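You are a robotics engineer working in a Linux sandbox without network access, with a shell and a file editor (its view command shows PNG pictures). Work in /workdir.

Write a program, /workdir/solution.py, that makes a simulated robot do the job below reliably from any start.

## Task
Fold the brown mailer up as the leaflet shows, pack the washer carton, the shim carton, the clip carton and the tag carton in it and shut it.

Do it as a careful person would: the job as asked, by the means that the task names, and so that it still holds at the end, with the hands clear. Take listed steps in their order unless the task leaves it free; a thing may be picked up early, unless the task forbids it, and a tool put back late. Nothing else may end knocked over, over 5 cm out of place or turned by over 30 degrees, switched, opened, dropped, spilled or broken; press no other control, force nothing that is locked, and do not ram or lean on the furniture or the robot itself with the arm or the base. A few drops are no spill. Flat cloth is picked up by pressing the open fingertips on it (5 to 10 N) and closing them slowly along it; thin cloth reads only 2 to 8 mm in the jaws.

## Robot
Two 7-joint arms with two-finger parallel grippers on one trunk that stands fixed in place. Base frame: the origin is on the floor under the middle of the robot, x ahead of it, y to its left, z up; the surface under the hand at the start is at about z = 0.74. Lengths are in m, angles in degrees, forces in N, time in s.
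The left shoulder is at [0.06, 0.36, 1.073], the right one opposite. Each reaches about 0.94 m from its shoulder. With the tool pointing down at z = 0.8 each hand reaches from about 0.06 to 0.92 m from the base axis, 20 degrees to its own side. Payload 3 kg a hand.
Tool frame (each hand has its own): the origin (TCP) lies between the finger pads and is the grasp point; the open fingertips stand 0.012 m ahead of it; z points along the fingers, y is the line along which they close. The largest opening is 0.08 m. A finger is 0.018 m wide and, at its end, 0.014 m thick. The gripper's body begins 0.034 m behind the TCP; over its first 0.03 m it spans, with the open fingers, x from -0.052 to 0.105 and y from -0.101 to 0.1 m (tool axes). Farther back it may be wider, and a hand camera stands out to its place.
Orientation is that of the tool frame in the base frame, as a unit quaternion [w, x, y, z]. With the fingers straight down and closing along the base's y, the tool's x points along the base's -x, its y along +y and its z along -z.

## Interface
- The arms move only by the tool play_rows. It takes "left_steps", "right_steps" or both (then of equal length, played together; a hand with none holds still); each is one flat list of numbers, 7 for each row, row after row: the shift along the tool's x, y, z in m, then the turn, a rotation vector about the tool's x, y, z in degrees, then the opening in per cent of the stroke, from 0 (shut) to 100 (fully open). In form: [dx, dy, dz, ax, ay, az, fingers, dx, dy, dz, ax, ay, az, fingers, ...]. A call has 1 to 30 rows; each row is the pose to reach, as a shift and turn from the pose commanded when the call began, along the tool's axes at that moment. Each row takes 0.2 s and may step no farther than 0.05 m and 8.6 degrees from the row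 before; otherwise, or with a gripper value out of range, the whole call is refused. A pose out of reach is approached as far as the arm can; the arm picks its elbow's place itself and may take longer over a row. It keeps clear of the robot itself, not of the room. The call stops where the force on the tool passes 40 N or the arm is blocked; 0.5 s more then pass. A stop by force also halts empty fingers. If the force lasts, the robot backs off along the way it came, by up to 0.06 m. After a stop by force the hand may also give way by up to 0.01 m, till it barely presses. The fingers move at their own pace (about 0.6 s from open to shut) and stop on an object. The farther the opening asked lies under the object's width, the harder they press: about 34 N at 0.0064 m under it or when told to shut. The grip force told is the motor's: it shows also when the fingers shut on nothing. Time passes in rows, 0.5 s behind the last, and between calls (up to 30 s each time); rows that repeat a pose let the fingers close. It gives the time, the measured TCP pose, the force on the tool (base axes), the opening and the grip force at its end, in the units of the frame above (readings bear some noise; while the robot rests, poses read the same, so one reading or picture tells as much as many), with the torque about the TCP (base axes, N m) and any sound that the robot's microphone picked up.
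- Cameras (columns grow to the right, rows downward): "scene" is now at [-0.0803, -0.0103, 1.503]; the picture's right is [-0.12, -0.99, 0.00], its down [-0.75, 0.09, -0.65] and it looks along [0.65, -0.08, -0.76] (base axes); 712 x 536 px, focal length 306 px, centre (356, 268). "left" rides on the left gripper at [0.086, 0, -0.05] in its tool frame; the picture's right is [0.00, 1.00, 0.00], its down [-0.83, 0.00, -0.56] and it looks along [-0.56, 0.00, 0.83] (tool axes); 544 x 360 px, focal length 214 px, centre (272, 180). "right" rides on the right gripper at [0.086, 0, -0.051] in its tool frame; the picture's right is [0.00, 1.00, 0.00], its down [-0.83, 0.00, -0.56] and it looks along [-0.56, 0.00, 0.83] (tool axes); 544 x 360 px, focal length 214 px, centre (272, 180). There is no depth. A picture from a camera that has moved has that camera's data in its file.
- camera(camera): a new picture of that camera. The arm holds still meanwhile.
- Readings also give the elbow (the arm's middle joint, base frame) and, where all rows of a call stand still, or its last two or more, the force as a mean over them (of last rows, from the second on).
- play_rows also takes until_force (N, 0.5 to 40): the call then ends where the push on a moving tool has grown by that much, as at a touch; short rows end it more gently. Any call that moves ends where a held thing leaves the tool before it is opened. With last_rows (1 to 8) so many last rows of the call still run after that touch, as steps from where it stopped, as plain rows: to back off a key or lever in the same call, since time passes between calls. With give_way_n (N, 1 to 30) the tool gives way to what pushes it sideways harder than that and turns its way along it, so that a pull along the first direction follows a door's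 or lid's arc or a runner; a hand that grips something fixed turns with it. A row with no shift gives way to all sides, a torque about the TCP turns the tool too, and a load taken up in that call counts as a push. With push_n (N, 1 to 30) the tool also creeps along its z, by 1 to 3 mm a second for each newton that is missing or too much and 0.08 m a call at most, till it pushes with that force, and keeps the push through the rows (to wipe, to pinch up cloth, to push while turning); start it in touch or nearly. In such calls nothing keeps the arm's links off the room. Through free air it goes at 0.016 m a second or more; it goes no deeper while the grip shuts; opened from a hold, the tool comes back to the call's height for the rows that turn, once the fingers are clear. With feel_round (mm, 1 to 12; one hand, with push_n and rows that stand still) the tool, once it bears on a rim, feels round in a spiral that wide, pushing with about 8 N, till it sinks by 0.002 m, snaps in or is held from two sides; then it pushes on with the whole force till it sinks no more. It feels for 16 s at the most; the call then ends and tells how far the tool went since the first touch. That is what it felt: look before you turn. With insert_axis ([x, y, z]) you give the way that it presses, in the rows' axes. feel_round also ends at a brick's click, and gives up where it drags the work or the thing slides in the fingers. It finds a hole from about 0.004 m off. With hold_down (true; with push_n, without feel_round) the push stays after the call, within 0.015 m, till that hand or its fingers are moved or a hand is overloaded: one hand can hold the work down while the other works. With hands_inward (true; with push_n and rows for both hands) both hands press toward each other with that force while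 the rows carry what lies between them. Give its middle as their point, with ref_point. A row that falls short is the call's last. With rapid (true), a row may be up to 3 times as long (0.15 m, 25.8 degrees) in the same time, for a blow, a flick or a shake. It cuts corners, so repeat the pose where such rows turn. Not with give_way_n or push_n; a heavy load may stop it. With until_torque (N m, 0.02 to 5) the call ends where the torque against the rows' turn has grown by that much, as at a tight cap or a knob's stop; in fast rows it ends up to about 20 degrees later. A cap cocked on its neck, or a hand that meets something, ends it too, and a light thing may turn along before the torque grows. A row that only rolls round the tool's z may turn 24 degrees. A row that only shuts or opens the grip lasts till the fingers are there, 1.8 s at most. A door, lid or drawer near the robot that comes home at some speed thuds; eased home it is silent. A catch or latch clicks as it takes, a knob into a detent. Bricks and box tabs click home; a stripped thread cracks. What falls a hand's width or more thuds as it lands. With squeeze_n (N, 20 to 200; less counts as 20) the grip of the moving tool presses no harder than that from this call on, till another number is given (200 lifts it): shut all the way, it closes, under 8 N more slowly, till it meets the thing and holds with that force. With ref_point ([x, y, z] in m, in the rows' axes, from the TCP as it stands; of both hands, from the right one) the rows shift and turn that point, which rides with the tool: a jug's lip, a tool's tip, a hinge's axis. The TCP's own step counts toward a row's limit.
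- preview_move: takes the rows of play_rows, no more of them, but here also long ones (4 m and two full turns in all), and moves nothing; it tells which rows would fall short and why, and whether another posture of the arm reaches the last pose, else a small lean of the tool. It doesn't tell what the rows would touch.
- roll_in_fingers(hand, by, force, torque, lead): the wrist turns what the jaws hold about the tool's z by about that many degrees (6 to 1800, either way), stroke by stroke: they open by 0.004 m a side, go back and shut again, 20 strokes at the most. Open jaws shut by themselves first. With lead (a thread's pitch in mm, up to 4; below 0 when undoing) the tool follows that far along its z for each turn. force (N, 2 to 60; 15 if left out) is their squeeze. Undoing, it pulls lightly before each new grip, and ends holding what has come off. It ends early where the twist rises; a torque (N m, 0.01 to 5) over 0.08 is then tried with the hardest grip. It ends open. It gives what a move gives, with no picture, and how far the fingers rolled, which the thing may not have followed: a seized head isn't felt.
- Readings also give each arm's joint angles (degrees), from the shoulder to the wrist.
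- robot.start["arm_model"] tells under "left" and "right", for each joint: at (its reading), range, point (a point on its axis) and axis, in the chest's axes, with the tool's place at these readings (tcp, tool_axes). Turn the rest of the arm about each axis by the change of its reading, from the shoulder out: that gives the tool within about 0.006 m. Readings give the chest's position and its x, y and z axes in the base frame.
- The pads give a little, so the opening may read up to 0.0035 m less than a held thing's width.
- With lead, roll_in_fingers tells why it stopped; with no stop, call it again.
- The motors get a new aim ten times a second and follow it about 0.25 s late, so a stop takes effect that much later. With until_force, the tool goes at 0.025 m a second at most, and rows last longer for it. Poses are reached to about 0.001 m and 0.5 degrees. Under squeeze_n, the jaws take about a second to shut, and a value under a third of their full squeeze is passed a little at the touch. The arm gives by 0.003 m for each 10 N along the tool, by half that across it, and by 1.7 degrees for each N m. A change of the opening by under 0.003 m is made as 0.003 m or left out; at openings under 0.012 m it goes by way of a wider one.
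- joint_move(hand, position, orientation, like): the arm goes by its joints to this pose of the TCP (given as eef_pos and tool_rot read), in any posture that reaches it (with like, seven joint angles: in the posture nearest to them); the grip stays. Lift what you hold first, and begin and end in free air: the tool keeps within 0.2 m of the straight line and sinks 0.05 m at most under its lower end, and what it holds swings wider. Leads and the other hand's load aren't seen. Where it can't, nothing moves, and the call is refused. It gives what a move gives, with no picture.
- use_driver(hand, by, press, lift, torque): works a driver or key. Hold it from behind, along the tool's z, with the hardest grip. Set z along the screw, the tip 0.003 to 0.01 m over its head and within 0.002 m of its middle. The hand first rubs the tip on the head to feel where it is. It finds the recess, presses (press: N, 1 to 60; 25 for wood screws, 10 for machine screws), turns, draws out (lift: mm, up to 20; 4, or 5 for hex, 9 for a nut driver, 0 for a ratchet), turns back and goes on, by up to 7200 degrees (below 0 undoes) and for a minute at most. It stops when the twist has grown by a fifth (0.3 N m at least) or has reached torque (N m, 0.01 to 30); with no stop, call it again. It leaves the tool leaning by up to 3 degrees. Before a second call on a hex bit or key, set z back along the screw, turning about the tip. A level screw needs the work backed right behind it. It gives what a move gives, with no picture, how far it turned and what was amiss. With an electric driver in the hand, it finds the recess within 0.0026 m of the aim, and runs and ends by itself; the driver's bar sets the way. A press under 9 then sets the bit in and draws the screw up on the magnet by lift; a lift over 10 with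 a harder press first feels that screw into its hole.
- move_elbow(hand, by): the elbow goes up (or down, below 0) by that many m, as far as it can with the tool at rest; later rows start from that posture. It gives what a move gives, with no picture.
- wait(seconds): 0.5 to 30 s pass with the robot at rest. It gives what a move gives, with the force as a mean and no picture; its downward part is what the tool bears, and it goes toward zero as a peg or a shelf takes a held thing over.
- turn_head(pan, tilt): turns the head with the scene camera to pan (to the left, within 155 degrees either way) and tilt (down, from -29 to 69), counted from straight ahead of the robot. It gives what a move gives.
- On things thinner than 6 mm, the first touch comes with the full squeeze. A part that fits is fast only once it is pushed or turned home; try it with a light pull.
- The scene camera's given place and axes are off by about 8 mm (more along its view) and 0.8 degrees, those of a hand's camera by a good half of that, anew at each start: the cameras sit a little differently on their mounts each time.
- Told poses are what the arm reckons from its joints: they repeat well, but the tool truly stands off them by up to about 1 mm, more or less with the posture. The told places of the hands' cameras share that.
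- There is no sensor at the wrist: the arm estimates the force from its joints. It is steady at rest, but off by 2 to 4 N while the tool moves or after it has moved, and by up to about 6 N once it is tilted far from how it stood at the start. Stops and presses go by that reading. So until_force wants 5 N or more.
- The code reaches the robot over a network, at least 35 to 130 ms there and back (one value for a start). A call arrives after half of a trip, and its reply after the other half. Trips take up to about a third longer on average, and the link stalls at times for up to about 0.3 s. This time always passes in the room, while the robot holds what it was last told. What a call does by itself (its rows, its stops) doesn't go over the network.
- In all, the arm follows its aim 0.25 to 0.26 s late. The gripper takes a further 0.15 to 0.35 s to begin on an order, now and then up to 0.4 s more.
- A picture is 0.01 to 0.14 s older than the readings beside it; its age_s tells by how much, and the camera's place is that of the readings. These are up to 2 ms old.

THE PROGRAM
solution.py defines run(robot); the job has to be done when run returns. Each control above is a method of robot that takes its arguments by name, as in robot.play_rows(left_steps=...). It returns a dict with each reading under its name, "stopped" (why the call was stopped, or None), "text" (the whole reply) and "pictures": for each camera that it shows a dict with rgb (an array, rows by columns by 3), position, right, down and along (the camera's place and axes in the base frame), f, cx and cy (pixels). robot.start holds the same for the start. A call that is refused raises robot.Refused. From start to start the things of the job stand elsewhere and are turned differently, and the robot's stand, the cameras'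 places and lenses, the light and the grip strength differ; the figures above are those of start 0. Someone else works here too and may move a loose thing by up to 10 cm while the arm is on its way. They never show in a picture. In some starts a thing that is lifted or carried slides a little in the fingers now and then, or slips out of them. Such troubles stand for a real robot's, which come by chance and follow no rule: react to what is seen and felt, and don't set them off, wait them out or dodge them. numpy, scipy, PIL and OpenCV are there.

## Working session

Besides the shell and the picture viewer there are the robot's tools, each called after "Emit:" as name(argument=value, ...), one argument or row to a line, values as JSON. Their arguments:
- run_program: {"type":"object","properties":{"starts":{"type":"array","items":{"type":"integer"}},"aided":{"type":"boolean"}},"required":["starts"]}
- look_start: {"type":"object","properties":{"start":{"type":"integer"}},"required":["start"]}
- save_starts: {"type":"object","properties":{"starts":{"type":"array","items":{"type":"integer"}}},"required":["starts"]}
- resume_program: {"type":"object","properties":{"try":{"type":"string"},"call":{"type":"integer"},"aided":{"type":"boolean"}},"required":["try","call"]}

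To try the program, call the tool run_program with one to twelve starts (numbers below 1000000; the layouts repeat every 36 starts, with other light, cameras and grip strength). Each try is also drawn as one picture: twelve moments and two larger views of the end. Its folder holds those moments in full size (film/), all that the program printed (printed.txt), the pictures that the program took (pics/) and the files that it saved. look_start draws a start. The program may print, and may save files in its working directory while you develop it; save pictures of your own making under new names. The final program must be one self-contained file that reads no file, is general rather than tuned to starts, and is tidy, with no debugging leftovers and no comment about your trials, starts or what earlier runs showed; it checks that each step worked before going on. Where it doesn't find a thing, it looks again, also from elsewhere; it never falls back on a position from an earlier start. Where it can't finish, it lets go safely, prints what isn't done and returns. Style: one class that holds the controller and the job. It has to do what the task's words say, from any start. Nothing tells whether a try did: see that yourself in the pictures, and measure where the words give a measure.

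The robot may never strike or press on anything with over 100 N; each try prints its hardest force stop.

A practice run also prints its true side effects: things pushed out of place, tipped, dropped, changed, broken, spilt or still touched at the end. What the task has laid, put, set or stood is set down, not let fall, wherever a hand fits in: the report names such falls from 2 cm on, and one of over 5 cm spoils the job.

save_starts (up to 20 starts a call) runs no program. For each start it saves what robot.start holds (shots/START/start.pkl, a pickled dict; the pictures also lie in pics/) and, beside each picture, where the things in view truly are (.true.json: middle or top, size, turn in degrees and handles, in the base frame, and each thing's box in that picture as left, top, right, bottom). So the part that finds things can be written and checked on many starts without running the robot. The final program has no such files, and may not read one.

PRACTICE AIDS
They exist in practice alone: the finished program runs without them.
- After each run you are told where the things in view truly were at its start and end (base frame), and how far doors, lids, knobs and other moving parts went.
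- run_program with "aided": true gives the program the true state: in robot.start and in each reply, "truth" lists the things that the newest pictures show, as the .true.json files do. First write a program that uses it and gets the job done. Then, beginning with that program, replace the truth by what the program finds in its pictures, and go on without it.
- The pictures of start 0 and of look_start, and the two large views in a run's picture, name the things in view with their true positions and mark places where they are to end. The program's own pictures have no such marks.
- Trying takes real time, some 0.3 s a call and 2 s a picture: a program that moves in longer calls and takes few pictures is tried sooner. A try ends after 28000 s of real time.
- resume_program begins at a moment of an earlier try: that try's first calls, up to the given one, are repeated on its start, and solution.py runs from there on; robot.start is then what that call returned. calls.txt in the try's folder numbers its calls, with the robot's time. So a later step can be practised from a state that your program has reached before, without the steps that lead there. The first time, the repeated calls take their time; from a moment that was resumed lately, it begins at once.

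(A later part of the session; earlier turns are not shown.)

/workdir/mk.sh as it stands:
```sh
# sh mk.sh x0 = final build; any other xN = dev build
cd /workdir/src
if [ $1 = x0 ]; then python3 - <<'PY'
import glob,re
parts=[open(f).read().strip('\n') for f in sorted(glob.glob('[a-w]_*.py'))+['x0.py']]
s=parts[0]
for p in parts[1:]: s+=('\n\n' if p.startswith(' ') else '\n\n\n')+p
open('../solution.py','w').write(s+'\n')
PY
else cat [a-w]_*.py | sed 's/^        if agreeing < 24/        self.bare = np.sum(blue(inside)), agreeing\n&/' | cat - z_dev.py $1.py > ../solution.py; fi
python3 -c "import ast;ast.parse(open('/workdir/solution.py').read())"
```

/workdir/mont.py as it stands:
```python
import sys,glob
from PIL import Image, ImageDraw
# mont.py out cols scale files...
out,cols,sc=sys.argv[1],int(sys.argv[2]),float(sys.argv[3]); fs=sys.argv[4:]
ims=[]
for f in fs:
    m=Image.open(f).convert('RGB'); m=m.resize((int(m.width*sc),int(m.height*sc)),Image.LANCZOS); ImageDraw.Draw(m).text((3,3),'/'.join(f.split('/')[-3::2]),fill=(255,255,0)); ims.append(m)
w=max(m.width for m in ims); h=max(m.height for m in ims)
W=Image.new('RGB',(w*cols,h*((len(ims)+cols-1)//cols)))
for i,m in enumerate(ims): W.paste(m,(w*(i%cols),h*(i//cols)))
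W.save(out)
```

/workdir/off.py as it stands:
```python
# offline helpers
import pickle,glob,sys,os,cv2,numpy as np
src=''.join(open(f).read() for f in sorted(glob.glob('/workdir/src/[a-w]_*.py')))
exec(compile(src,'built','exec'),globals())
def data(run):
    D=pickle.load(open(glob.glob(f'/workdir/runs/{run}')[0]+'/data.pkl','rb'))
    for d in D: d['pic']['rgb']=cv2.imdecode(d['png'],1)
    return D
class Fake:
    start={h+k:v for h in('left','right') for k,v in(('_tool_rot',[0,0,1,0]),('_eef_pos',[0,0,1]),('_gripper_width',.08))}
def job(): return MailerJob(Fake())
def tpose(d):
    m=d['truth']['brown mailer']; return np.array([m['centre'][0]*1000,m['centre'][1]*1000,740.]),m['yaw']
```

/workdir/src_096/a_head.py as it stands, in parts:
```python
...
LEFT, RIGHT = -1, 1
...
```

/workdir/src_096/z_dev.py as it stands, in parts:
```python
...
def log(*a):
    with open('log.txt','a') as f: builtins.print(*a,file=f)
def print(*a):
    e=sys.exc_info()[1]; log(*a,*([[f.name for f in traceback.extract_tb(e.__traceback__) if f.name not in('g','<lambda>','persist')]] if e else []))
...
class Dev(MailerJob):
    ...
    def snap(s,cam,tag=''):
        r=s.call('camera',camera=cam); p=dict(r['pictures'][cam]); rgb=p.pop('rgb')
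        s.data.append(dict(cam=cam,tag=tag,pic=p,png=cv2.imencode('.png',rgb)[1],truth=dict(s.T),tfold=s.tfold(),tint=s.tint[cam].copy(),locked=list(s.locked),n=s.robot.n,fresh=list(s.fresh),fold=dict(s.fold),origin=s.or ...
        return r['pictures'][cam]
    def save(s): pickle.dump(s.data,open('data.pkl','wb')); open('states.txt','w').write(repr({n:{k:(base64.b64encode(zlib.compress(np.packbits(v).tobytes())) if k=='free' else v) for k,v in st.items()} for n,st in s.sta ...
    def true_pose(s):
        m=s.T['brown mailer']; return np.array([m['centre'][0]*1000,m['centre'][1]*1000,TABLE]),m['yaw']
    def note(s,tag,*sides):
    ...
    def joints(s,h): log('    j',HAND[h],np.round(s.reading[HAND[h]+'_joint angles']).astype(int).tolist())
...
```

View /workdir/runs/096_start163/film.png

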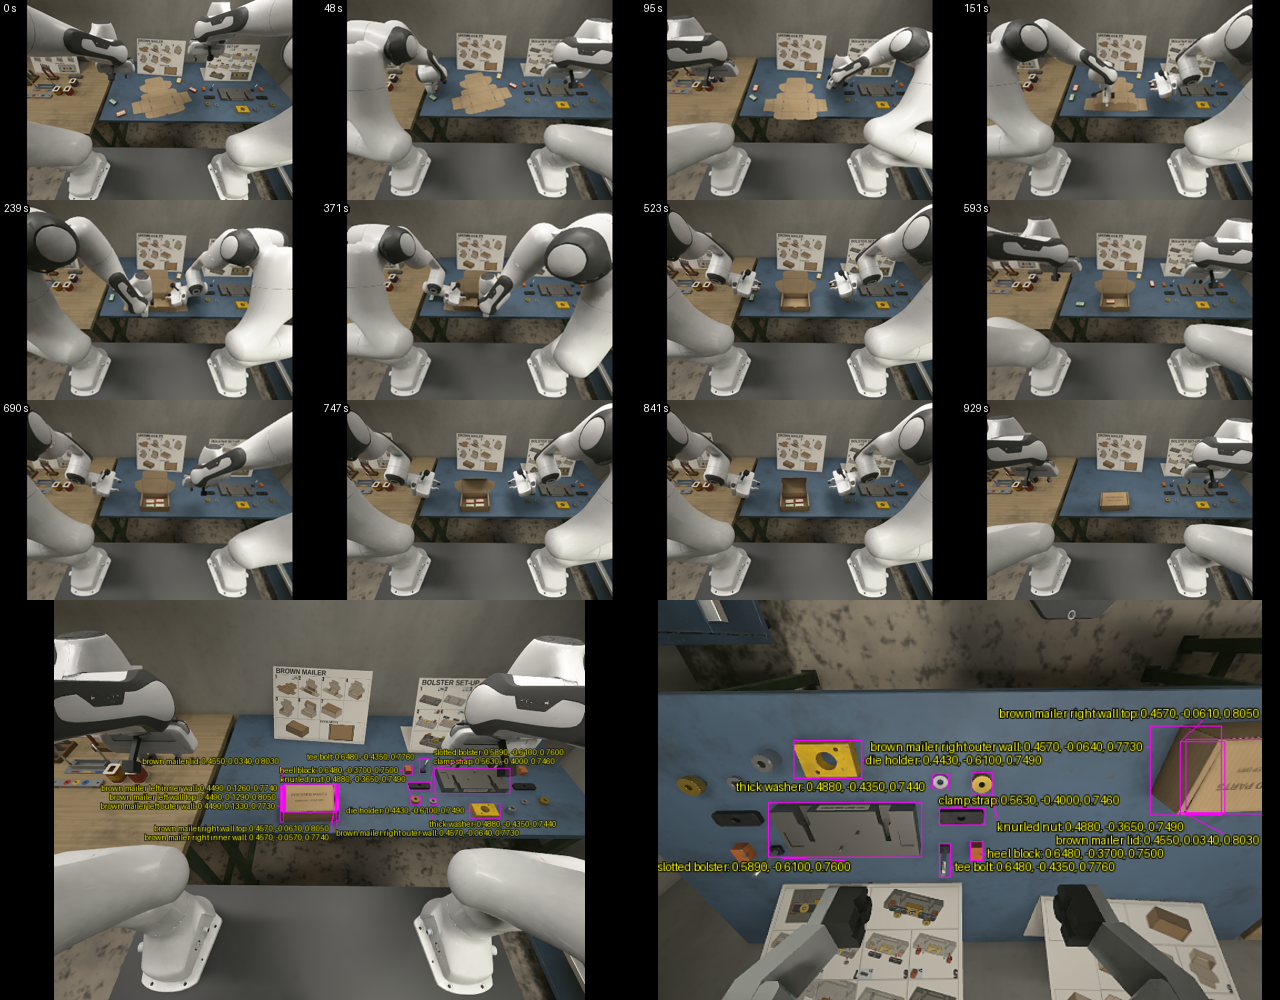

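```bash
cd /workdir && cat > chk.py <<'PY'
import sys,glob
from PIL import Image, ImageDraw
run=sys.argv[1]
ds=sorted(glob.glob(f'runs/{run}_start*'))
W,H=250,170
out=Image.new('RGB',(W*6,H*((len(ds)*3+5)//6)))
k=0
for d in ds:
    fs=sorted(glob.glob(d+'/film/*.png'))
    for f in (fs[8],fs[9],fs[-1]):
        im=Image.open(f); w,h=im.size
        box=(int(w*.30),int(h*.33),int(w*.68),int(h*.66)) if f!=fs[-1] else (int(w*.15),int(h*.22),int(w*.80),int(h*.70))
        c=im.crop(box).resize((W,H),Image.LANCZOS)
        ImageDraw.Draw(c).text((2,2),d.split('start')[1]+' '+f.split('/')[-1],fill='yellow')
        out.paste(c,(W*(k%6),H*(k//6))); k+=1
out.save('m1.png')
PY
python3 chk.py 096; cat runs/096_start165/calls.txt | awk '{printf "%s:%s:%s ", $1,$2,substr($4,1,4)}' | fold -w 200 | head -40
```

```text
1:2.5:join 2:3.9:join 3:5.2:turn 4:5.2:came 5:7.4:play 6:10.0:join 7:10.1:came 8:13.3:join 9:13.4:came 10:16.4:join 11:16.5:came 12:17.3:play 13:20.6:join 14:22.5:join 15:22.6:came 16:25.8:join 17:25.
9:came 18:28.9:join 19:29.0:came 20:29.9:play 21:32.2:join 22:35.6:join 23:37.0:play 24:37.1:came 25:38.2:play 26:39.8:play 27:42.6:play 28:45.2:play 29:46.8:play 30:48.6:play 31:50.6:play 32:51.8:pla
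y 33:53.2:play 34:55.8:join 35:58.3:join 36:60.0:play 37:60.1:came 38:61.3:play 39:62.9:play 40:65.4:play 41:69.0:play 42:70.6:play 43:72.4:play 44:74.6:play 45:76.0:play 46:77.3:play 47:79.5:join 48:
82.2:join 49:83.8:join 50:85.4:play 51:85.5:came 52:85.6:came 53:87.1:play 54:90.5:play 55:91.5:play 56:93.7:play 57:99.3:play 58:100.5:play 59:102.2:play 60:102.3:came 61:102.5:came 62:103.6:play 63:
105.2:join 64:106.2:play 65:107.7:join 66:109.1:play 67:109.2:came 68:110.4:play 69:112.0:play 70:114.8:play 71:117.2:play 72:118.8:play 73:120.6:play 74:122.6:play 75:123.8:play 76:124.6:play 77:127.
3:join 78:127.4:came 79:129.9:join 80:130.0:came 81:130.2:came 82:131.4:play 83:134.2:join 84:137.6:join 85:139.2:play 86:139.3:came 87:142.3:play 88:143.9:play 89:145.2:play 90:147.2:play 91:147.3:ca
me 92:151.6:play 93:160.2:wait 94:162.3:play 95:164.3:play 96:164.4:came 97:166.7:join 98:168.5:play 99:170.0:play 100:172.8:play 101:177.4:play 102:178.6:play 103:179.9:play 104:181.3:play 105:182.7:
play 106:183.9:play 107:185.3:play 108:186.5:play 109:187.7:play 110:188.9:play 111:190.1:play 112:191.3:play 113:192.5:play 114:193.7:play 115:194.9:play 116:196.3:play 117:202.9:wait 118:208.2:play 
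119:210.4:play 120:212.8:play 121:214.6:play 122:216.0:play 123:218.0:play 124:218.8:play 125:219.9:join 126:219.9:came 127:226.9:play 128:227.8:join 129:227.9:came 130:230.8:play 131:234.6:play 132:2
36.3:play 133:238.2:play 134:243.8:wait 135:246.6:play 136:249.2:play 137:252.6:play 138:254.4:play 139:256.0:play 140:261.6:wait 141:264.4:play 142:265.2:play 143:266.2:play 144:267.4:join 145:267.5:
came 146:268.6:play 147:269.4:play 148:270.2:join 149:270.3:came 150:272.8:play 151:274.6:play 152:276.8:play 153:281.3:play 154:283.1:play 155:283.9:play 156:285.4:join 157:285.5:came 158:285.6:came 
159:290.1:play 160:292.3:play 161:294.5:play 162:297.4:play 163:299.1:play 164:301.6:play 165:303.4:play 166:305.1:play 167:306.9:play 168:309.1:play 169:310.9:play 170:313.5:play 171:315.1:play 172:3
17.3:play 173:319.3:play 174:322.1:join 175:324.4:play 176:326.6:play 177:328.8:play 178:331.0:play 179:333.6:play 180:334.4:play 181:337.4:join 182:337.5:came 183:340.4:play 184:344.3:play 185:346.1:
play 186:347.5:play 187:353.1:wait 188:356.6:play 189:359.2:play 190:362.6:play 191:364.4:play 192:365.8:play 193:371.4:wait 194:374.2:play 195:375.0:play 196:376.0:play 197:377.2:join 198:377.3:came 
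199:378.4:play 200:379.2:play 201:380.0:join 202:380.1:came 203:382.4:play 204:384.2:play 205:386.4:play 206:390.9:play 207:392.7:play 208:393.5:play 209:394.9:join 210:395.0:came 211:395.1:came 212:3
99.4:play 213:401.6:play 214:403.8:play 215:406.2:play 216:408.3:play 217:410.7:play 218:412.5:play 219:414.5:play 220:416.3:play 221:418.3:play 222:420.1:play 223:421.9:play 224:423.7:play 225:425.9:
play 226:427.7:play 227:429.7:play 228:431.5:play 229:433.7:play 230:435.5:play 231:437.2:play 232:439.2:play 233:441.4:play 234:443.2:play 235:445.6:play 236:447.2:play 237:449.2:play 238:451.2:play 
239:453.2:play 240:455.2:play 241:457.6:play 242:460.3:join 243:460.4:came 244:463.6:join 245:463.7:came 246:463.8:came 247:466.8:play 248:469.6:join 249:470.6:play 250:472.9:join 251:473.0:came 252:4
74.3:turn 253:474.4:came 254:477.8:join 255:477.9:came 256:480.4:join 257:480.5:came 258:480.6:came 259:481.7:play 260:484.1:join 261:484.2:came 262:485.2:play 263:489.1:join 264:490.4:play 265:490.5:
came 266:491.7:play 267:493.1:play 268:495.8:play 269:502.4:play 270:503.4:play 271:506.6:play 272:508.4:play 273:510.6:play 274:511.8:play 275:513.2:play 276:515.4:join 277:516.9:play 278:517.0:came 
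279:518.8:play 280:519.0:came 281:520.0:play 282:522.5:join 283:524.0:play 284:524.1:came 285:525.2:play 286:526.8:play 287:529.5:play 288:536.0:play 289:539.1:play 290:540.9:play 291:543.1:play 292:5
44.3:play 293:545.7:play 294:547.2:join 295:548.2:play 296:548.3:came 297:550.1:play 298:551.1:play 299:552.9:join 300:553.0:came 301:556.2:join 302:557.6:play 303:557.7:came 304:558.8:play 305:560.2:
play 306:562.8:play 307:569.2:play 308:572.4:play 309:574.2:play 310:576.2:play 311:577.4:play 312:578.7:play 313:582.3:join 314:583.3:play 315:583.4:came 316:585.2:play 317:585.3:came 318:586.4:play 
319:588.1:join 320:590.8:join 321:593.9:play 322:597.1:play 323:598.5:play 324:600.2:play 325:601.4:play 326:604.0:play 327:605.4:play 328:607.6:play 329:610.2:play 330:613.0:join 331:613.1:came 332:6
15.5:join 333:615.6:came 334:615.7:came 335:616.8:play 336:619.6:join 337:620.7:play 338:624.2:join 339:625.6:play 340:625.7:came 341:626.8:play 342:628.2:play 343:630.8:play 344:637.5:play 345:639.2:
play 346:642.4:play 347:644.2:play 348:646.4:play 349:647.6:play 350:649.0:play 351:652.6:join 352:653.6:play 353:653.7:came 354:656.2:play 355:659.0:join 356:659.1:came 357:662.3:join 358:662.4:came 
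359:662.5:came 360:665.9:play 361:668.6:join 362:671.6:play 363:673.8:play 364:674.8:play 365:676.2:join 366:678.0:play 367:680.4:play 368:687.0:play 369:690.4:play 370:692.1:play 371:694.4:play 372:6
96.4:play 373:698.1:play 374:699.3:play 375:701.9:play 376:703.3:play 377:705.3:play 378:707.9:play 379:710.6:join 380:710.7:came 381:712.8:join 382:712.9:came 383:713.0:came 384:715.9:join 385:716.0:
came 386:716.8:join 387:716.9:came 388:717.0:came 389:720.5:play 390:723.2:join 391:726.2:play 392:728.6:play 393:730.0:join 394:731.9:play 395:736.8:play 396:739.3:play 397:745.9:wait 398:749.5:play 
399:751.3:play 400:752.5:play 401:755.1:play 402:756.5:play 403:758.5:play 404:761.0:play 405:763.8:join 406:763.9:came 407:764.7:play 408:765.9:join 409:766.0:came 410:766.1:came 411:769.7:play 412:7
72.0:join 413:775.0:play 414:777.2:play 415:778.7:join 416:780.5:play 417:785.5:play 418:787.1:play 419:793.7:wait 420:797.2:play 421:799.0:play 422:800.2:play 423:802.8:play 424:804.2:play 425:806.4:
play 426:809.0:play 427:809.8:play 428:811.2:join 429:811.3:came 430:813.8:join 431:813.8:came 432:813.9:came 433:817.0:join 434:817.1:came 435:818.0:join 436:818.1:came 437:818.2:came 438:821.0:play 
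439:825.6:join 440:828.2:play 441:829.6:play 442:830.8:play 443:831.9:play 444:833.1:play 445:834.3:play 446:835.3:play 447:837.7:join 448:839.4:play 449:846.0:play 450:846.8:play 451:849.8:play 452:8
52.2:join 453:852.3:came 454:855.4:join 455:858.5:play 456:860.8:play 457:864.0:play 458:865.8:play 459:867.0:play 460:869.2:play 461:871.2:play 462:873.2:play 463:875.2:play 464:876.4:play 465:879.7:
join 466:880.7:play 467:883.4:join 468:884.5:turn 469:884.5:came 470:888.5:join 471:888.6:came 472:891.8:join 473:891.9:came 474:892.0:came 475:892.9:join 476:893.0:came 477:893.8:join 478:893.9:came 
479:894.0:came 480:897.2:play 481:901.8:join 482:904.4:play 483:905.8:play 484:906.9:play 485:908.1:play 486:909.3:play 487:910.5:play 488:913.5:join 489:916.5:play 490:919.3:play 491:921.1:play 492:9
22.5:play 493:923.7:play 494:924.9:play 495:926.1:play 496:932.7:wait 497:935.1:play 498:936.3:play 499:940.8:join 500:940.9:came 501:943.5:join 502:943.6:came 503:943.7:came 504:947.1:play 505:947.2:
came 506:949.0:play 507:950.3:play 508:953.0:join 509:954.0:play 510:956.5:join 
```

View /workdir/m1.png

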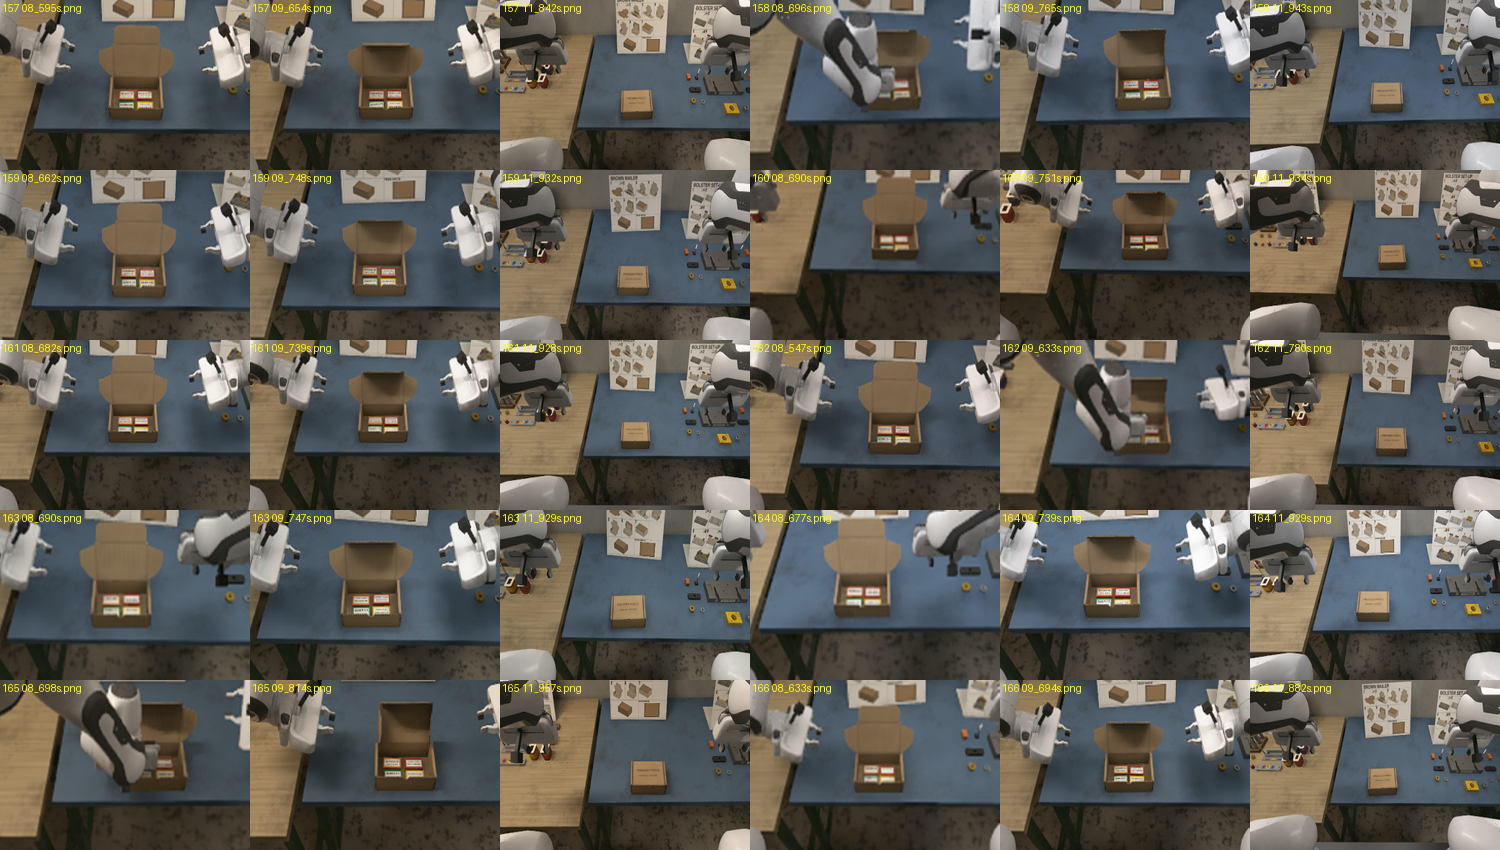

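```bash
cd /workdir && cp solution.py final_096.py && cat src/x2.py && cat src/z_dev.py | head -120 && sh mk.sh x2 && cat sm.sh lg.sh
```

```text
def main(j): j.work(j.stages())

import traceback, builtins, pickle, sys, copy, base64, zlib
def log(*a):
    with open('log.txt','a') as f: builtins.print(*a,file=f)
def print(*a):
    e=sys.exc_info()[1]; log(*a,*([[f.name for f in traceback.extract_tb(e.__traceback__) if f.name not in('g','<lambda>','persist')]] if e else []))
def short(k): return ''.join(w[0] for w in k.split())
class Dev(MailerJob):
    def __init__(s,robot):
        s.T={}; s.data=[]; s.states={}; s.tag=''; super().__init__(robot); s.truth(robot.start)
    def truth(s,r):
        tr=r.get('truth') or []
        if isinstance(tr,dict): tr=tr.get('things',[])
        s.fresh={t['name'].replace('brown mailer ',''):t for t in tr} or getattr(s,'fresh',{}); s.T.update(s.fresh)
    def call(s,c,**a):
        r=super().call(c,**a); s.truth(r)
        ex={k:v for k,v in r.items() if not (k.startswith(('left_','right_','chest','head')) or 'allow a turn' in k or k in ('t','text','stopped','truth','pictures','arm_model','taken','stops so far'))}
        if ex: log('   note #%d %s:'%(s.robot.n,[f.name for f in traceback.extract_stack() if f.name not in('call','move','g','jaws','swing','look','snap')][-1]),str(ex).replace('out of reach, approached as far as the arm can','OOR').replace('; the commanded pose is now the measured one','')[:170])
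        return r
    def snap(s,cam,tag=''):
        r=s.call('camera',camera=cam); p=dict(r['pictures'][cam]); rgb=p.pop('rgb')
        s.data.append(dict(cam=cam,tag=tag,pic=p,png=cv2.imencode('.png',rgb)[1],truth=dict(s.T),tfold=s.tfold(),tint=s.tint[cam].copy(),locked=list(s.locked),n=s.robot.n,fresh=list(s.fresh),fold=dict(s.fold),origin=s.origin.copy(),yaw=s.yaw,mount=s.mount[cam].copy()))
        return r['pictures'][cam]
    def save(s): pickle.dump(s.data,open('data.pkl','wb')); open('states.txt','w').write(repr({n:{k:(base64.b64encode(zlib.compress(np.packbits(v).tobytes())) if k=='free' else v) for k,v in st.items()} for n,st in s.states.items()}))
    def true_pose(s):
        m=s.T['brown mailer']; return np.array([m['centre'][0]*1000,m['centre'][1]*1000,TABLE]),m['yaw']
    def note(s,tag,*sides):
        o=''
        for h in sides:
            p=s.measured(h); o+=f" {HAND[h][0]}:{np.round(s.local(p.p+p.R@TIP),1).tolist()} g{p.gap:.1f} F{np.round(s.force(h)@s.axes).astype(int).tolist()}"
        m=s.T.get('brown mailer')
        if m:
            a=' '.join(f"{short(k)}={v['now']:.0f}" for k,v in sorted(s.fresh.items()) if 'now' in v and abs(v['now'])>1.5)
            o+=f" | m{np.round(s.local(np.array(m['centre'])*1000)).astype(int).tolist()} {wrap(m['yaw']-s.yaw):.0f} t{m['tilt']} {a}"
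        log(f"{s.reading['t']:.0f} {tag}{o}")
    def rl(s,tag,h):
        t=s.tfold(); p=s.measured(h); a=[t.get(part(n,h),0) for n in('side','rim','lining')]
        u=98+63*np.cos(np.radians(a[0]))+7*np.cos(np.radians(a[0]+a[1]))+63.9*np.cos(np.radians(sum(a))); w=1.5+63*np.sin(np.radians(a[0]))+7*np.sin(np.radians(a[0]+a[1]))+63.9*np.sin(np.radians(sum(a)))
        log(f"{tag} {a} tab u{u:.1f} w{w:.1f} tip{np.round(s.local(p.p+p.R@TIP),1)[::2].tolist()} g{p.gap:.1f} F{np.round(s.force(h)@s.axes).astype(int).tolist()} G{s.reading[HAND[h]+'_grasp_force']} H{np.round(s.force(-h)@s.axes).astype(int).tolist()}")
    def move(s,ways,*a,**k):
        r=super().move(ways,*a,**k); f=sys._getframe(1)
        if f.f_code.co_name in s.verbose: s.rl(f'     #{s.robot.n}',next(iter(ways)))
        return r
    verbose=('lock_side','leave_wall')
    def joints(s,h): log('    j',HAND[h],np.round(s.reading[HAND[h]+'_joint angles']).astype(int).tolist())
    def look(s,cam):
        return s.view_of(cam,s.snap(cam,sys._getframe(1).f_code.co_name+'<'+sys._getframe(2).f_code.co_name+'<'+sys._getframe(3).f_code.co_name+'<'+sys._getframe(4).f_code.co_name))
    def tfold(s):
        o={}
        for k in PANELS:
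            n=k.rstrip('+-'); n={'front':'front wall','back':'back wall','tuck':'tuck flap','wing':'lid wing','side':'outer wall','rim':'wall top','lining':'inner wall'}.get(n,n)
            n={'+':'right ','-':'left '}.get(k[-1],'')+n
            if n in s.T: o[k]=s.T[n]['now']
        return o
    def read_folds(s,views,ch):
        r=super().read_folds(views,ch); t=s.tfold(); log('   read',*[f"{n}={s.fold[n]:.0f}/{t.get(n,np.nan):.0f}" for n in ch]); return r
    def locate(s,views):
        try: r=super().locate(views); log(f"   locate {r:.1f} bare/agree {s.bare[0]}/{s.bare[1]} {s.err()}"); return r
        except Setback: log(f"   locate FAIL {s.bare} {s.err()}"); raise
    def match_mailer(s,v):
        r=super().match_mailer(v); log('   match %.2f'%r[0]); return r
    def persist(s,stage):
        r=super().persist(stage); s.state(''); log(f'STAGE {s.k} {r} #{s.robot.n}'); s.k+=1; return r
    k=0
    def err(s):
        if 'brown mailer' not in s.T: return ''
        o,y=s.true_pose(); return f"err{np.round((s.origin-o)@s.axes,1)[:2].tolist()} {wrap(s.yaw-y):.1f}"
    def spot_carton(s,name,view,*a):
        r=super().spot_carton(name,view,*a); t=s.T.get(name+' carton')
        if sys._getframe(1).f_code.co_name in('note_carton',):
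            log(f"   spot {name} {r[0]:.2f}",*([np.round(r[1].p[:2]-np.array(t['centre'][:2])*1000,1),round(wrap(r[1].yaw-t['yaw'],180))] if r[1] and t else []))
        return r
_tc=trace_carton
def trace_carton(name,view,carton):
    r=_tc(name,view,carton); t=sys._getframe(1).f_locals['self'].T.get(name+' carton')
    log(f"   spot {name} {r[0]:.2f} traced",*([np.round(r[1].p[:2]-np.array(t['centre'][:2])*1000,1),round(wrap(r[1].yaw-t['yaw'],180))] if t else [])); return r
def traced(name):
    f=getattr(Dev,name)
    def g(s,*a,**k):
        s.calls0=s.ncalls(); r=f(s,*a,**k); arg=[x for x in a if isinstance(x,(str,int))]
        t=s.T.get(str(arg[0])+' carton') if arg else None
        s.note(f"#{s.ncalls()} {name}{arg}->{r}"+(f" c{np.round(s.local(np.array(t['centre'])*1000)).astype(int).tolist()} {wrap(t['yaw']-s.yaw,180):.0f} t{t['tilt']}" if t else '')+(f" hold{np.round(s.hold,1).tolist()}" if s.hold else '')); s.state(name); return r
    setattr(Dev,name,g)
Dev.ncalls=lambda s:s.robot.n
def state(s,name):
    s.states[s.robot.n]={k:copy.deepcopy(getattr(s,k)) for k in 'origin yaw fold hold edge left bench free mount tint cartons slot sounds locked goal T'.split()}
Dev.state=state
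class Counted:
    def __init__(s,r): s.r=r; s.n=0; s.start=r.start; s.Refused=r.Refused
    def __getattr__(s,k):
        def f(**a): s.n+=1; return getattr(s.r,k)(**a)
        return f
for n in 'survey slide_blank park fork_front raise_back crease_back fold_ear raise_side lock_side stow fold_tuck fold_wing clamp stand_lid shut_lid recover slide_box'.split(): traced(n)
def restore(j,st):
    for k,v in st.items():
        if k=='free': v=np.unpackbits(np.frombuffer(zlib.decompress(base64.b64decode(v)),np.uint8))[:MAP[...,0].size].reshape(MAP.shape[:2])>0
        if k=='T': v={**v,**j.T}
        if k=='goal': v={h:shifted(j.goal[h],gap=v[h].gap) for h in v}
        setattr(j,k,v)
def run(robot):
    j=Dev(Counted(robot))
    try: main(j)
    except Setback as e: log('SETBACK',e,[f.name for f in traceback.extract_tb(e.__traceback__) if f.name!='g'][2:],'#',j.robot.n); j.snap('scene','fail'); j.note('fail',LEFT,RIGHT); j.joints(LEFT); j.joints(RIGHT)
    except Exception: log('CRASH','\n'.join(l[:160] for l in traceback.format_exc().split('\n') if '^^' not in l)[-900:])
    finally: j.save()
# sm.sh N [width]: anomalies of the last N runs
for D in $(ls -d /workdir/runs/* | tail -${1:-1}); do echo "== $(basename $D) $(tail -1 $D/calls.txt)"; python3 /workdir/sm.py $D ${2:-150}; done
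# lg.sh [width] [n runs]
for D in $(ls -d /workdir/runs/* | tail -${2:-1}); do echo "== $(basename $D) $(tail -1 $D/calls.txt)"; cat $D/log.txt 2>/dev/null | cut -c1-${1:-220}; done
```

Emit:
run_program(
  starts=[163,165],
  aided=true,
)

```text
start 163: the program ran to its end; ended at 911 s after 487 calls; force stops 0; side effects: none; picture: runs/097_start163/film.png
truly, at the start (base frame, m): brown mailer middle [0.512, -0.021, 0.741], turned -74.0 degrees; washer carton middle [0.397, 0.273, 0.749], turned 117.0 degrees; brown mailer inside top [0.516, -0.019, 0.743], turned -74.0 degrees; shim carton middle [0.501, 0.356, 0.749], turned -126.0 degrees; clip carton middle [0.638, -0.276, 0.749], turned -126.0 degrees; tag carton middle [0.749, -0.17, 0.749], turned 164.0 degrees; brown mailer left inner wall middle [0.456, 0.171, 0.741], turned to 0.0 degrees (shut 90.0, open 0.0); brown mailer left wall top middle [0.466, 0.138, 0.741], turned to 0.0 degrees (shut 90.0, open 0.0); brown mailer left outer wall middle [0.475, 0.104, 0.741], turned to -0.0 degrees (shut 90.0, open 0.0); brown mailer left back ear middle [0.563, 0.121, 0.741], turned to 0.0 degrees (shut 90.0, open 0.0); brown mailer right inner wall middle [0.568, -0.212, 0.741], turned to 0.0 degrees (shut 90.0, open 0.0); brown mailer left front ear middle [0.392, 0.071, 0.741], turned to -0.0 degrees (shut 90.0, open 0.0); brown mailer right wall top middle [0.558, -0.179, 0.741], turned to 0.0 degrees (shut 90.0, open 0.0); heel block middle [0.648, -0.37, 0.75], turned -90.0 degrees; brown mailer left lid wing middle [0.654, 0.136, 0.741], turned to 0.0 degrees (shut 90.0, open 0.0); knurled nut middle [0.488, -0.365, 0.749], turned -90.0 degrees
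truly, at the end (base frame, m): knurled nut middle [0.488, -0.365, 0.749], turned -90.0 degrees; thick washer middle [0.488, -0.435, 0.744], turned -90.0 degrees; clamp strap middle [0.563, -0.4, 0.746], turned -90.0 degrees; brown mailer left wall top middle [0.455, 0.137, 0.805], turned to 87.6 degrees (shut 90.0, open 0.0); die holder middle [0.443, -0.61, 0.749], turned -90.0 degrees; brown mailer left outer wall middle [0.455, 0.141, 0.773], turned to 89.6 degrees (shut 90.0, open 0.0); brown mailer left inner wall middle [0.455, 0.133, 0.774], turned to 91.7 degrees (shut 90.0, open 0.0); brown mailer left lid wing middle [0.457, 0.125, 0.78], turned to 99.7 degrees (shut 90.0, open 0.0); tee bolt middle [0.648, -0.435, 0.776], turned -90.0 degrees; heel block middle [0.648, -0.37, 0.75], turned -90.0 degrees; slotted bolster middle [0.589, -0.61, 0.76], turned -90.0 degrees; brown mailer right wall top middle [0.461, -0.053, 0.805], turned to 90.1 degrees (shut 90.0, open 0.0); brown mailer lid middle [0.46, 0.042, 0.803], turned to 91.5 degrees (shut 90.0, open 0.0); brown mailer right outer wall middle [0.461, -0.056, 0.773], turned to 89.6 degrees (shut 90.0, open 0.0)
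truly, parts that move: brown mailer left inner wall turns from 90 (shut) to 0 (open) degrees: 0 at the start, 0 to 119 on the way, 91.7 at the end; brown mailer left wall top turns from 90 (shut) to 0 (open) degrees: 0 at the start, 0 to 99.3 on the way, 87.6 at the end; brown mailer left outer wall turns from 90 (shut) to 0 (open) degrees: -0 at the start, -0.9 to 90.4 on the way, 89.6 at the end; brown mailer left back ear turns from 90 (shut) to 0 (open) degrees: 0 at the start, -32.4 to 151.4 on the way, 89.5 at the end; brown mailer right inner wall turns from 90 (shut) to 0 (open) degrees: 0 at the start, 0 to 113.2 on the way, 89.2 at the end; brown mailer left front ear turns from 90 (shut) to 0 (open) degrees: -0 at the start, -0 to 150.7 on the way, 90 at the end; brown mailer right wall top turns from 90 (shut) to 0 (open) degrees: 0 at the start, -0.5 to 95.9 on the way, 90.1 at the end; brown mailer left lid wing turns from 90 (shut) to 0 (open) degrees: 0 at the start, 0 to 168.5 on the way, 99.7 at the end

start 165: the program ran to its end; ended at 886 s after 462 calls; force stops 0; side effects: none; picture: runs/097_start165/film.png
truly, at the start (base frame, m): brown mailer middle [0.56, -0.156, 0.741], turned -89.0 degrees; washer carton middle [0.611, 0.206, 0.749], turned -136.0 degrees; brown mailer inside top [0.564, -0.155, 0.743], turned -89.0 degrees; shim carton middle [0.459, 0.178, 0.749], turned -55.0 degrees; clip carton middle [0.423, -0.363, 0.749], turned 102.0 degrees; tag carton middle [0.765, -0.331, 0.749], turned -2.0 degrees; brown mailer right front ear middle [0.474, -0.279, 0.741], turned to -0.0 degrees (shut 90.0, open 0.0); brown mailer right wall top middle [0.564, -0.32, 0.741], turned to 0.0 degrees (shut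 90.0, open 0.0); brown mailer right inner wall middle [0.565, -0.355, 0.741], turned to 0.0 degrees (shut 90.0, open 0.0); brown mailer right outer wall middle [0.563, -0.285, 0.741], turned to -0.0 degrees (shut 90.0, open 0.0); brown mailer front wall middle [0.469, -0.158, 0.741], turned to 0.0 degrees (shut 90.0, open 0.0); knurled nut middle [0.538, -0.515, 0.749], turned -90.0 degrees; brown mailer right back ear middle [0.652, -0.274, 0.741], turned to 0.0 degrees (shut 90.0, open 0.0); thick washer middle [0.538, -0.585, 0.744], turned -90.0 degrees; brown mailer back wall middle [0.65, -0.153, 0.741], turned to -0.0 degrees (shut 90.0, open 0.0); clamp strap middle [0.613, -0.55, 0.746], turned -90.0 degrees
truly, at the end (base frame, m): brown mailer right wall top middle [0.494, -0.172, 0.805], turned to 87.9 degrees (shut 90.0, open 0.0); knurled nut middle [0.538, -0.515, 0.749], turned -90.0 degrees; brown mailer right outer wall middle [0.494, -0.175, 0.773], turned to 89.6 degrees (shut 90.0, open 0.0); brown mailer right inner wall middle [0.494, -0.168, 0.774], turned to 91.4 degrees (shut 90.0, open 0.0); brown mailer right lid wing middle [0.496, -0.16, 0.78], turned to 100.4 degrees (shut 90.0, open 0.0); thick washer middle [0.538, -0.585, 0.744], turned -90.0 degrees; clamp strap middle [0.613, -0.55, 0.746], turned -90.0 degrees; brown mailer lid middle [0.497, -0.077, 0.803], turned to 91.5 degrees (shut 90.0, open 0.0); brown mailer tuck flap middle [0.44, -0.076, 0.774], turned to 88.0 degrees (shut 90.0, open 0.0); brown mailer front wall middle [0.436, -0.076, 0.773], turned to 89.9 degrees (shut 90.0, open 0.0)
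truly, parts that move: brown mailer right front ear turns from 90 (shut) to 0 (open) degrees: -0 at the start, -0 to 151 on the way, 89.5 at the end; brown mailer right wall top turns from 90 (shut) to 0 (open) degrees: 0 at the start, 0 to 98.9 on the way, 87.9 at the end; brown mailer right inner wall turns from 90 (shut) to 0 (open) degrees: 0 at the start, 0 to 114.7 on the way, 91.4 at the end; brown mailer right outer wall turns from 90 (shut) to 0 (open) degrees: -0 at the start, -0.4 to 90.4 on the way, 89.6 at the end; brown mailer front wall turns from 90 (shut) to 0 (open) degrees: 0 at the start, 0 to 126 on the way, 89.9 at the end; brown mailer right back ear turns from 90 (shut) to 0 (open) degrees: 0 at the start, -66.8 to 152.4 on the way, 89.5 at the end; brown mailer back wall turns from 90 (shut) to 0 (open) degrees: -0 at the start, -3 to 118.8 on the way, 89.8 at the end; brown mailer left front ear turns from 90 (shut) to 0 (open) degrees: -0 at the start, -0 to 153.1 on the way, 89.5 at the end
```

```bash
cd /workdir && python3 - <<'PY'
for s in (163,):
    rows=[l.split() for l in open(f'runs/096_start{s}/calls.txt')]
    prev=0; out=[]
    for r in rows:
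        t=float(r[1]); out.append(f"{r[0]}{r[3][0]}{t-prev:.1f}"); prev=t
    print(' '.join(out[140:330]))
PY
cat res.py; ls runs/096_start163/pics | tr '\n' ' ' | cut -c1-1500
```

```text
141p0.7 142p1.0 143j1.0 144c0.1 145p1.0 146p0.7 147j0.8 148c0.0 149p1.0 150j0.8 151c0.1 152p2.2 153p1.7 154p2.2 155p4.5 156p1.8 157p0.7 158j1.4 159c0.0 160c0.1 161p4.4 162p2.1 163p2.2 164p2.3 165p1.8 166p2.4 167p1.7 168p3.2 169p1.8 170p2.4 171p1.7 172p1.8 173p1.7 174p2.2 175p1.7 176p1.9 177p1.8 178p2.4 179p1.7 180p1.7 181p2.0 182p2.1 183p1.8 184p2.3 185p1.6 186p2.1 187p2.0 188j2.6 189p2.4 190p2.1 191p2.0 192p2.1 193p2.4 194p0.7 195j3.0 196c0.1 197p2.9 198p3.7 199p1.8 200p2.6 201w5.5 202p2.8 203p3.3 204p3.8 205p1.8 206p1.3 207w5.6 208p2.7 209p0.8 210p0.9 211j1.8 212c0.1 213p0.9 214p0.8 215j0.8 216c0.0 217p1.0 218j0.9 219c0.1 220p2.4 221p1.7 222p2.3 223p4.6 224p1.7 225p1.5 226j2.1 227c0.1 228c0.0 229p5.2 230p2.1 231p2.3 232p2.9 233p1.7 234p2.3 235p1.8 236p1.7 237p1.8 238p2.1 239p1.8 240p1.7 241p1.8 242p2.1 243p1.8 244p1.9 245p1.8 246p2.1 247p1.8 248p1.7 249p2.0 250p2.1 251p1.0 252p1.7 253p1.9 254p0.8 255p1.9 256p0.8 257p2.1 258p0.8 259j3.1 260c0.0 261p0.8 262j0.8 263c0.0 264c0.1 265p5.0 266p3.2 267p2.3 268p1.8 269p2.4 270p1.7 271p1.8 272p1.7 273p2.1 274p1.8 275p2.6 276p1.6 277p1.9 278p1.9 279p2.0 280p2.2 281p2.3 282j2.6 283c0.0 284j2.7 285c0.0 286c0.1 287p2.6 288j2.4 289p0.9 290j2.6 291c0.1 292j2.9 293p1.4 294c0.0 295p1.1 296p1.4 297p2.7 298p6.8 299p1.4 300p3.1 301p1.7 302p2.2 303p1.1 304p1.4 305j1.2 306p0.9 307c0.1 308p1.9 309c0.1 310p1.0 311j3.2 312p1.5 313c0.0 314p1.1 315p1.4 316p3.3 317p5.4 318p1.8 319p2.5 320p1.2 321p1.1 322j2.9 323p1.0 324c0.0 325p1.8 326p1.2 327j1.1 328c0.0 329c0.2 330j1.1
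# res.py RUN:CALL[,RUN:CALL...] 'code' : build a solution.py that resumes from the job state after that call
import sys,glob,os
from off import *
from numpy import array,float32
S={}
for rc in sys.argv[1].split(','):
    run,n=rc.split(':'); n=int(n); d=glob.glob(f'runs/{run}')[0]
    t=[float(l.split()[1]) for l in open(d+'/calls.txt') if l.split()[0]==str(n)][0]
    A=eval(open(d+'/states.txt').read()); S[t]=(n,A[max(k for k in A if k<=n)])
code=sys.argv[2]
if os.path.exists(code): code=open(code).read()
open('src/x3.py','w').write("from numpy import array,float32\ndef main(j):\n    S="+repr(S)+"\n    j.robot.n,st=S[min(S,key=lambda t:abs(t-j.reading['t']))]\n    restore(j,st)\n"+"".join("    "+l+"\n" for l in code.split("\n")))
os.system('sh mk.sh x3')
000_left.json 000_left.png 000_right.json 000_right.png 000_scene.json 000_scene.png 004_scene.json 004_scene.png 008_left.json 008_left.png 010_left.json 010_left.png 013_left.json 013_left.png 018_right.json 018_right.png 020_right.json 020_right.png 023_right.json 023_right.png 029_left.json 029_left.png 047_left.json 047_left.png 048_right.json 048_right.png 059_left.json 059_left.png 060_right.json 060_right.png 068_right.json 068_right.png 084_left.json 084_left.png 098_left.json 098_left.png 100_right.json 100_right.png 101_scene.json 101_scene.png 107_right.json 107_right.png 112_right.json 112_right.png 119_right.json 119_right.png 153_right.json 153_right.png 157_right.json 157_right.png 175_right.json 175_right.png 179_right.json 179_right.png 182_right.json 182_right.png 191_right.json 191_right.png 192_scene.json 192_scene.png 232_left.json 232_left.png 250_left.json 250_left.png 254_left.json 254_left.png 257_left.json 257_left.png 266_left.json 266_left.png 267_scene.json 267_scene.png 301_left.json 301_left.png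 304_left.json 304_left.png 305_scene.json 305_scene.png 325_left.json 325_left.png 327_right.json 327_right.png 328_scene.json 328_scene.png 333_scene.json 333_scene.png 336_left.json 336_left.png 350_left.json 350_left.png 352_scene.json 352_scene.png 356_left.json 356_left.png 367_left.json 367_left.png 372_left.json 372_left.png 373_scene.json 373_scene.png 376_left.json 376_left.png 388_left.json 388_left.png 392_scene.json 392_scene.png 395_right.j
```

```bash
cd /workdir && cat > src/x4.py <<'PY'
def main(j):
    for cam in ('scene','left','right'): j.snap(cam,'x')
    j.origin,j.yaw=j.true_pose()
    j.note('at',LEFT,RIGHT); j.joints(LEFT); j.joints(RIGHT)
    log({k:v for k,v in j.reading.items() if 'elbow' in k or 'torque' in k})
PY
sh mk.sh x4
```

```text
(no output)
```

Emit:
resume_program(
  try="096_start165",
  call=458,
  aided=true,
)

```text
start 165: the program ran to its end; ended at 871 s after 3 calls; force stops 0; side effects: mailer lid is still touched; mailer flap is still touched; mailer left side is still touched; mailer left roll is still touched; picture: runs/098_start165/film.png
truly, at the start (base frame, m): brown mailer middle [0.56, -0.156, 0.741], turned -89.0 degrees; washer carton middle [0.611, 0.206, 0.749], turned -136.0 degrees; brown mailer inside top [0.564, -0.155, 0.743], turned -89.0 degrees; shim carton middle [0.459, 0.178, 0.749], turned -55.0 degrees; clip carton middle [0.423, -0.363, 0.749], turned 102.0 degrees; tag carton middle [0.765, -0.331, 0.749], turned -2.0 degrees; brown mailer right front ear middle [0.474, -0.279, 0.741], turned to -0.0 degrees (shut 90.0, open 0.0); brown mailer right wall top middle [0.564, -0.32, 0.741], turned to 0.0 degrees (shut 90.0, open 0.0); brown mailer right inner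 wall middle [0.565, -0.355, 0.741], turned to 0.0 degrees (shut 90.0, open 0.0); brown mailer right outer wall middle [0.563, -0.285, 0.741], turned to -0.0 degrees (shut 90.0, open 0.0); brown mailer front wall middle [0.469, -0.158, 0.741], turned to 0.0 degrees (shut 90.0, open 0.0); knurled nut middle [0.538, -0.515, 0.749], turned -90.0 degrees; brown mailer right back ear middle [0.652, -0.274, 0.741], turned to 0.0 degrees (shut 90.0, open 0.0); thick washer middle [0.538, -0.585, 0.744], turned -90.0 degrees; brown mailer back wall middle [0.65, -0.153, 0.741], turned to -0.0 degrees (shut 90.0, open 0.0); clamp strap middle [0.613, -0.55, 0.746], turned -90.0 degrees
truly, at the end (base frame, m): brown mailer middle [0.489, -0.075, 0.741], turned -90.0 degrees; brown mailer left wall top middle [0.489, 0.019, 0.805], turned to 85.9 degrees (shut 90.0, open 0.0); brown mailer left lid wing middle [0.491, 0.008, 0.789], turned to 99.4 degrees (shut 90.0, open 0.0); brown mailer left outer wall middle [0.489, 0.023, 0.773], turned to 90.4 degrees (shut 90.0, open 0.0); brown mailer lid middle [0.494, -0.075, 0.812], turned to 85.5 degrees (shut 90.0, open 0.0); brown mailer tuck flap middle [0.435, -0.075, 0.791], turned to 92.9 degrees (shut 90.0, open 0.0); brown mailer front wall middle [0.43, -0.075, 0.773], turned to 90.0 degrees (shut 90.0, open 0.0); brown mailer back wall middle [0.549, -0.075, 0.773], turned to 87.3 degrees (shut 90.0, open 0.0); brown mailer right wall top middle [0.489, -0.17, 0.805], turned to 87.5 degrees (shut 90.0, open 0.0); brown mailer right outer wall middle [0.489, -0.173, 0.773], turned to 89.6 degrees (shut 90.0, open 0.0)
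truly, parts that move: brown mailer right front ear turns from 90 (shut) to 0 (open) degrees: -0 at the start, -0 to 153.6 on the way, 89.5 at the end; brown mailer right wall top turns from 90 (shut) to 0 (open) degrees: 0 at the start, -0.1 to 99.1 on the way, 87.5 at the end; brown mailer right inner wall turns from 90 (shut) to 0 (open) degrees: 0 at the start, -0.1 to 116.4 on the way, 91.8 at the end; brown mailer right outer wall turns from 90 (shut) to 0 (open) degrees: -0 at the start, -0 to 90.4 on the way, 89.6 at the end; brown mailer front wall turns from 90 (shut) to 0 (open) degrees: 0 at the start, 0 to 125.8 on the way, 90 at the end; brown mailer right back ear turns from 90 (shut) to 0 (open) degrees: 0 at the start, -69.2 to 156.2 on the way, 89.5 at the end; brown mailer back wall turns from 90 (shut) to 0 (open) degrees: -0 at the start, -0.9 to 105.3 on the way, 87.3 at the end; brown mailer left front ear turns from 90 (shut) to 0 (open) degrees: -0 at the start, -0 to 152.8 on the way, 90 at the end
```

```bash
cd /workdir && cat runs/098_start165/log.txt; ls runs/098_start165/pics; python3 mont.py m1.png 2 1.2 runs/098_start165/pics/00[1-9]*_scene.png runs/098_start165/pics/00[1-9]*_left.png runs/098_start165/pics/00[1-9]*_right.png 2>&1 | tail -3; grep -n -E "clamp|shut_lid" runs/097_start16*/log.txt | cut -c1-250
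```

```text
870 at l:[-99.6, 15.3, 64.1] g59.7 F[-5, -1, 15] r:[-21.4, -32.8, 74.6] g42.0 F[1, -7, 6] | m[0, 0, 1] 0 t0 bw=87 fw=90 llw=99 low=90 lwt=86 l=86 row=90 rwt=88 tf=93
    j left [33, 26, -1, 128, 88, 34, -138]
    j right [18, 19, 18, 137, -15, 25, -40]
{'left_wrist_torque': [-0.13, -0.08, 0.11], 'left_elbow': [0.2381, 0.245, 1.321], 'right_wrist_torque': [-0.27, -0.38, 0.15], 'right_elbow': [0.2222, -0.2809, 1.346]}
513_scene.json
513_scene.png
514_left.json
514_left.png
515_right.json
515_right.png
    fp = builtins.open(filename, "rb")
FileNotFoundError: [Errno 2] No such file or directory: 'runs/098_start165/pics/00[1-9]*_scene.png'
runs/097_start163/log.txt:177:844 #454 clamp[-1]->None | m[1, -1, 1] -1 t0 bw=90 fw=90 lfe=90 liw=92 llw=100 low=90 lwt=88 l=-19 rlw=100 tf=64
runs/097_start163/log.txt:180:   note #467 shut_lid: {'stopped in row 4 (right hand)': 'the held thing left the tool'}
runs/097_start163/log.txt:181:890 #474 shut_lid[1]->None | m[2, 3, 1] 0 t0 bw=90 fw=90 liw=92 llw=100 low=90 lwt=88 l=92 rlw=100 rwt=90 tf=88
runs/097_start165/log.txt:146:818 #429 clamp[-1]->None | m[0, -1, 1] -0 t0 bw=90 fw=90 liw=92 llw=100 low=90 lwt=87 l=-22 rlw=101 rwt=88 tf=64
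runs/097_start165/log.txt:149:   note #442 shut_lid: {'stopped in row 3 (right hand)': 'the held thing left the tool'}
runs/097_start165/log.txt:150:864 #449 shut_lid[1]->None | m[1, 4, 1] -0 t0 bw=90 fw=90 liw=92 llw=100 low=90 lwt=87 l=92 rlw=100 rwt=88 tf=88
```

```bash
cd /workdir && python3 mont.py m1.png 2 1.2 runs/098_start165/pics/*.png
```

```text
(no output)
```

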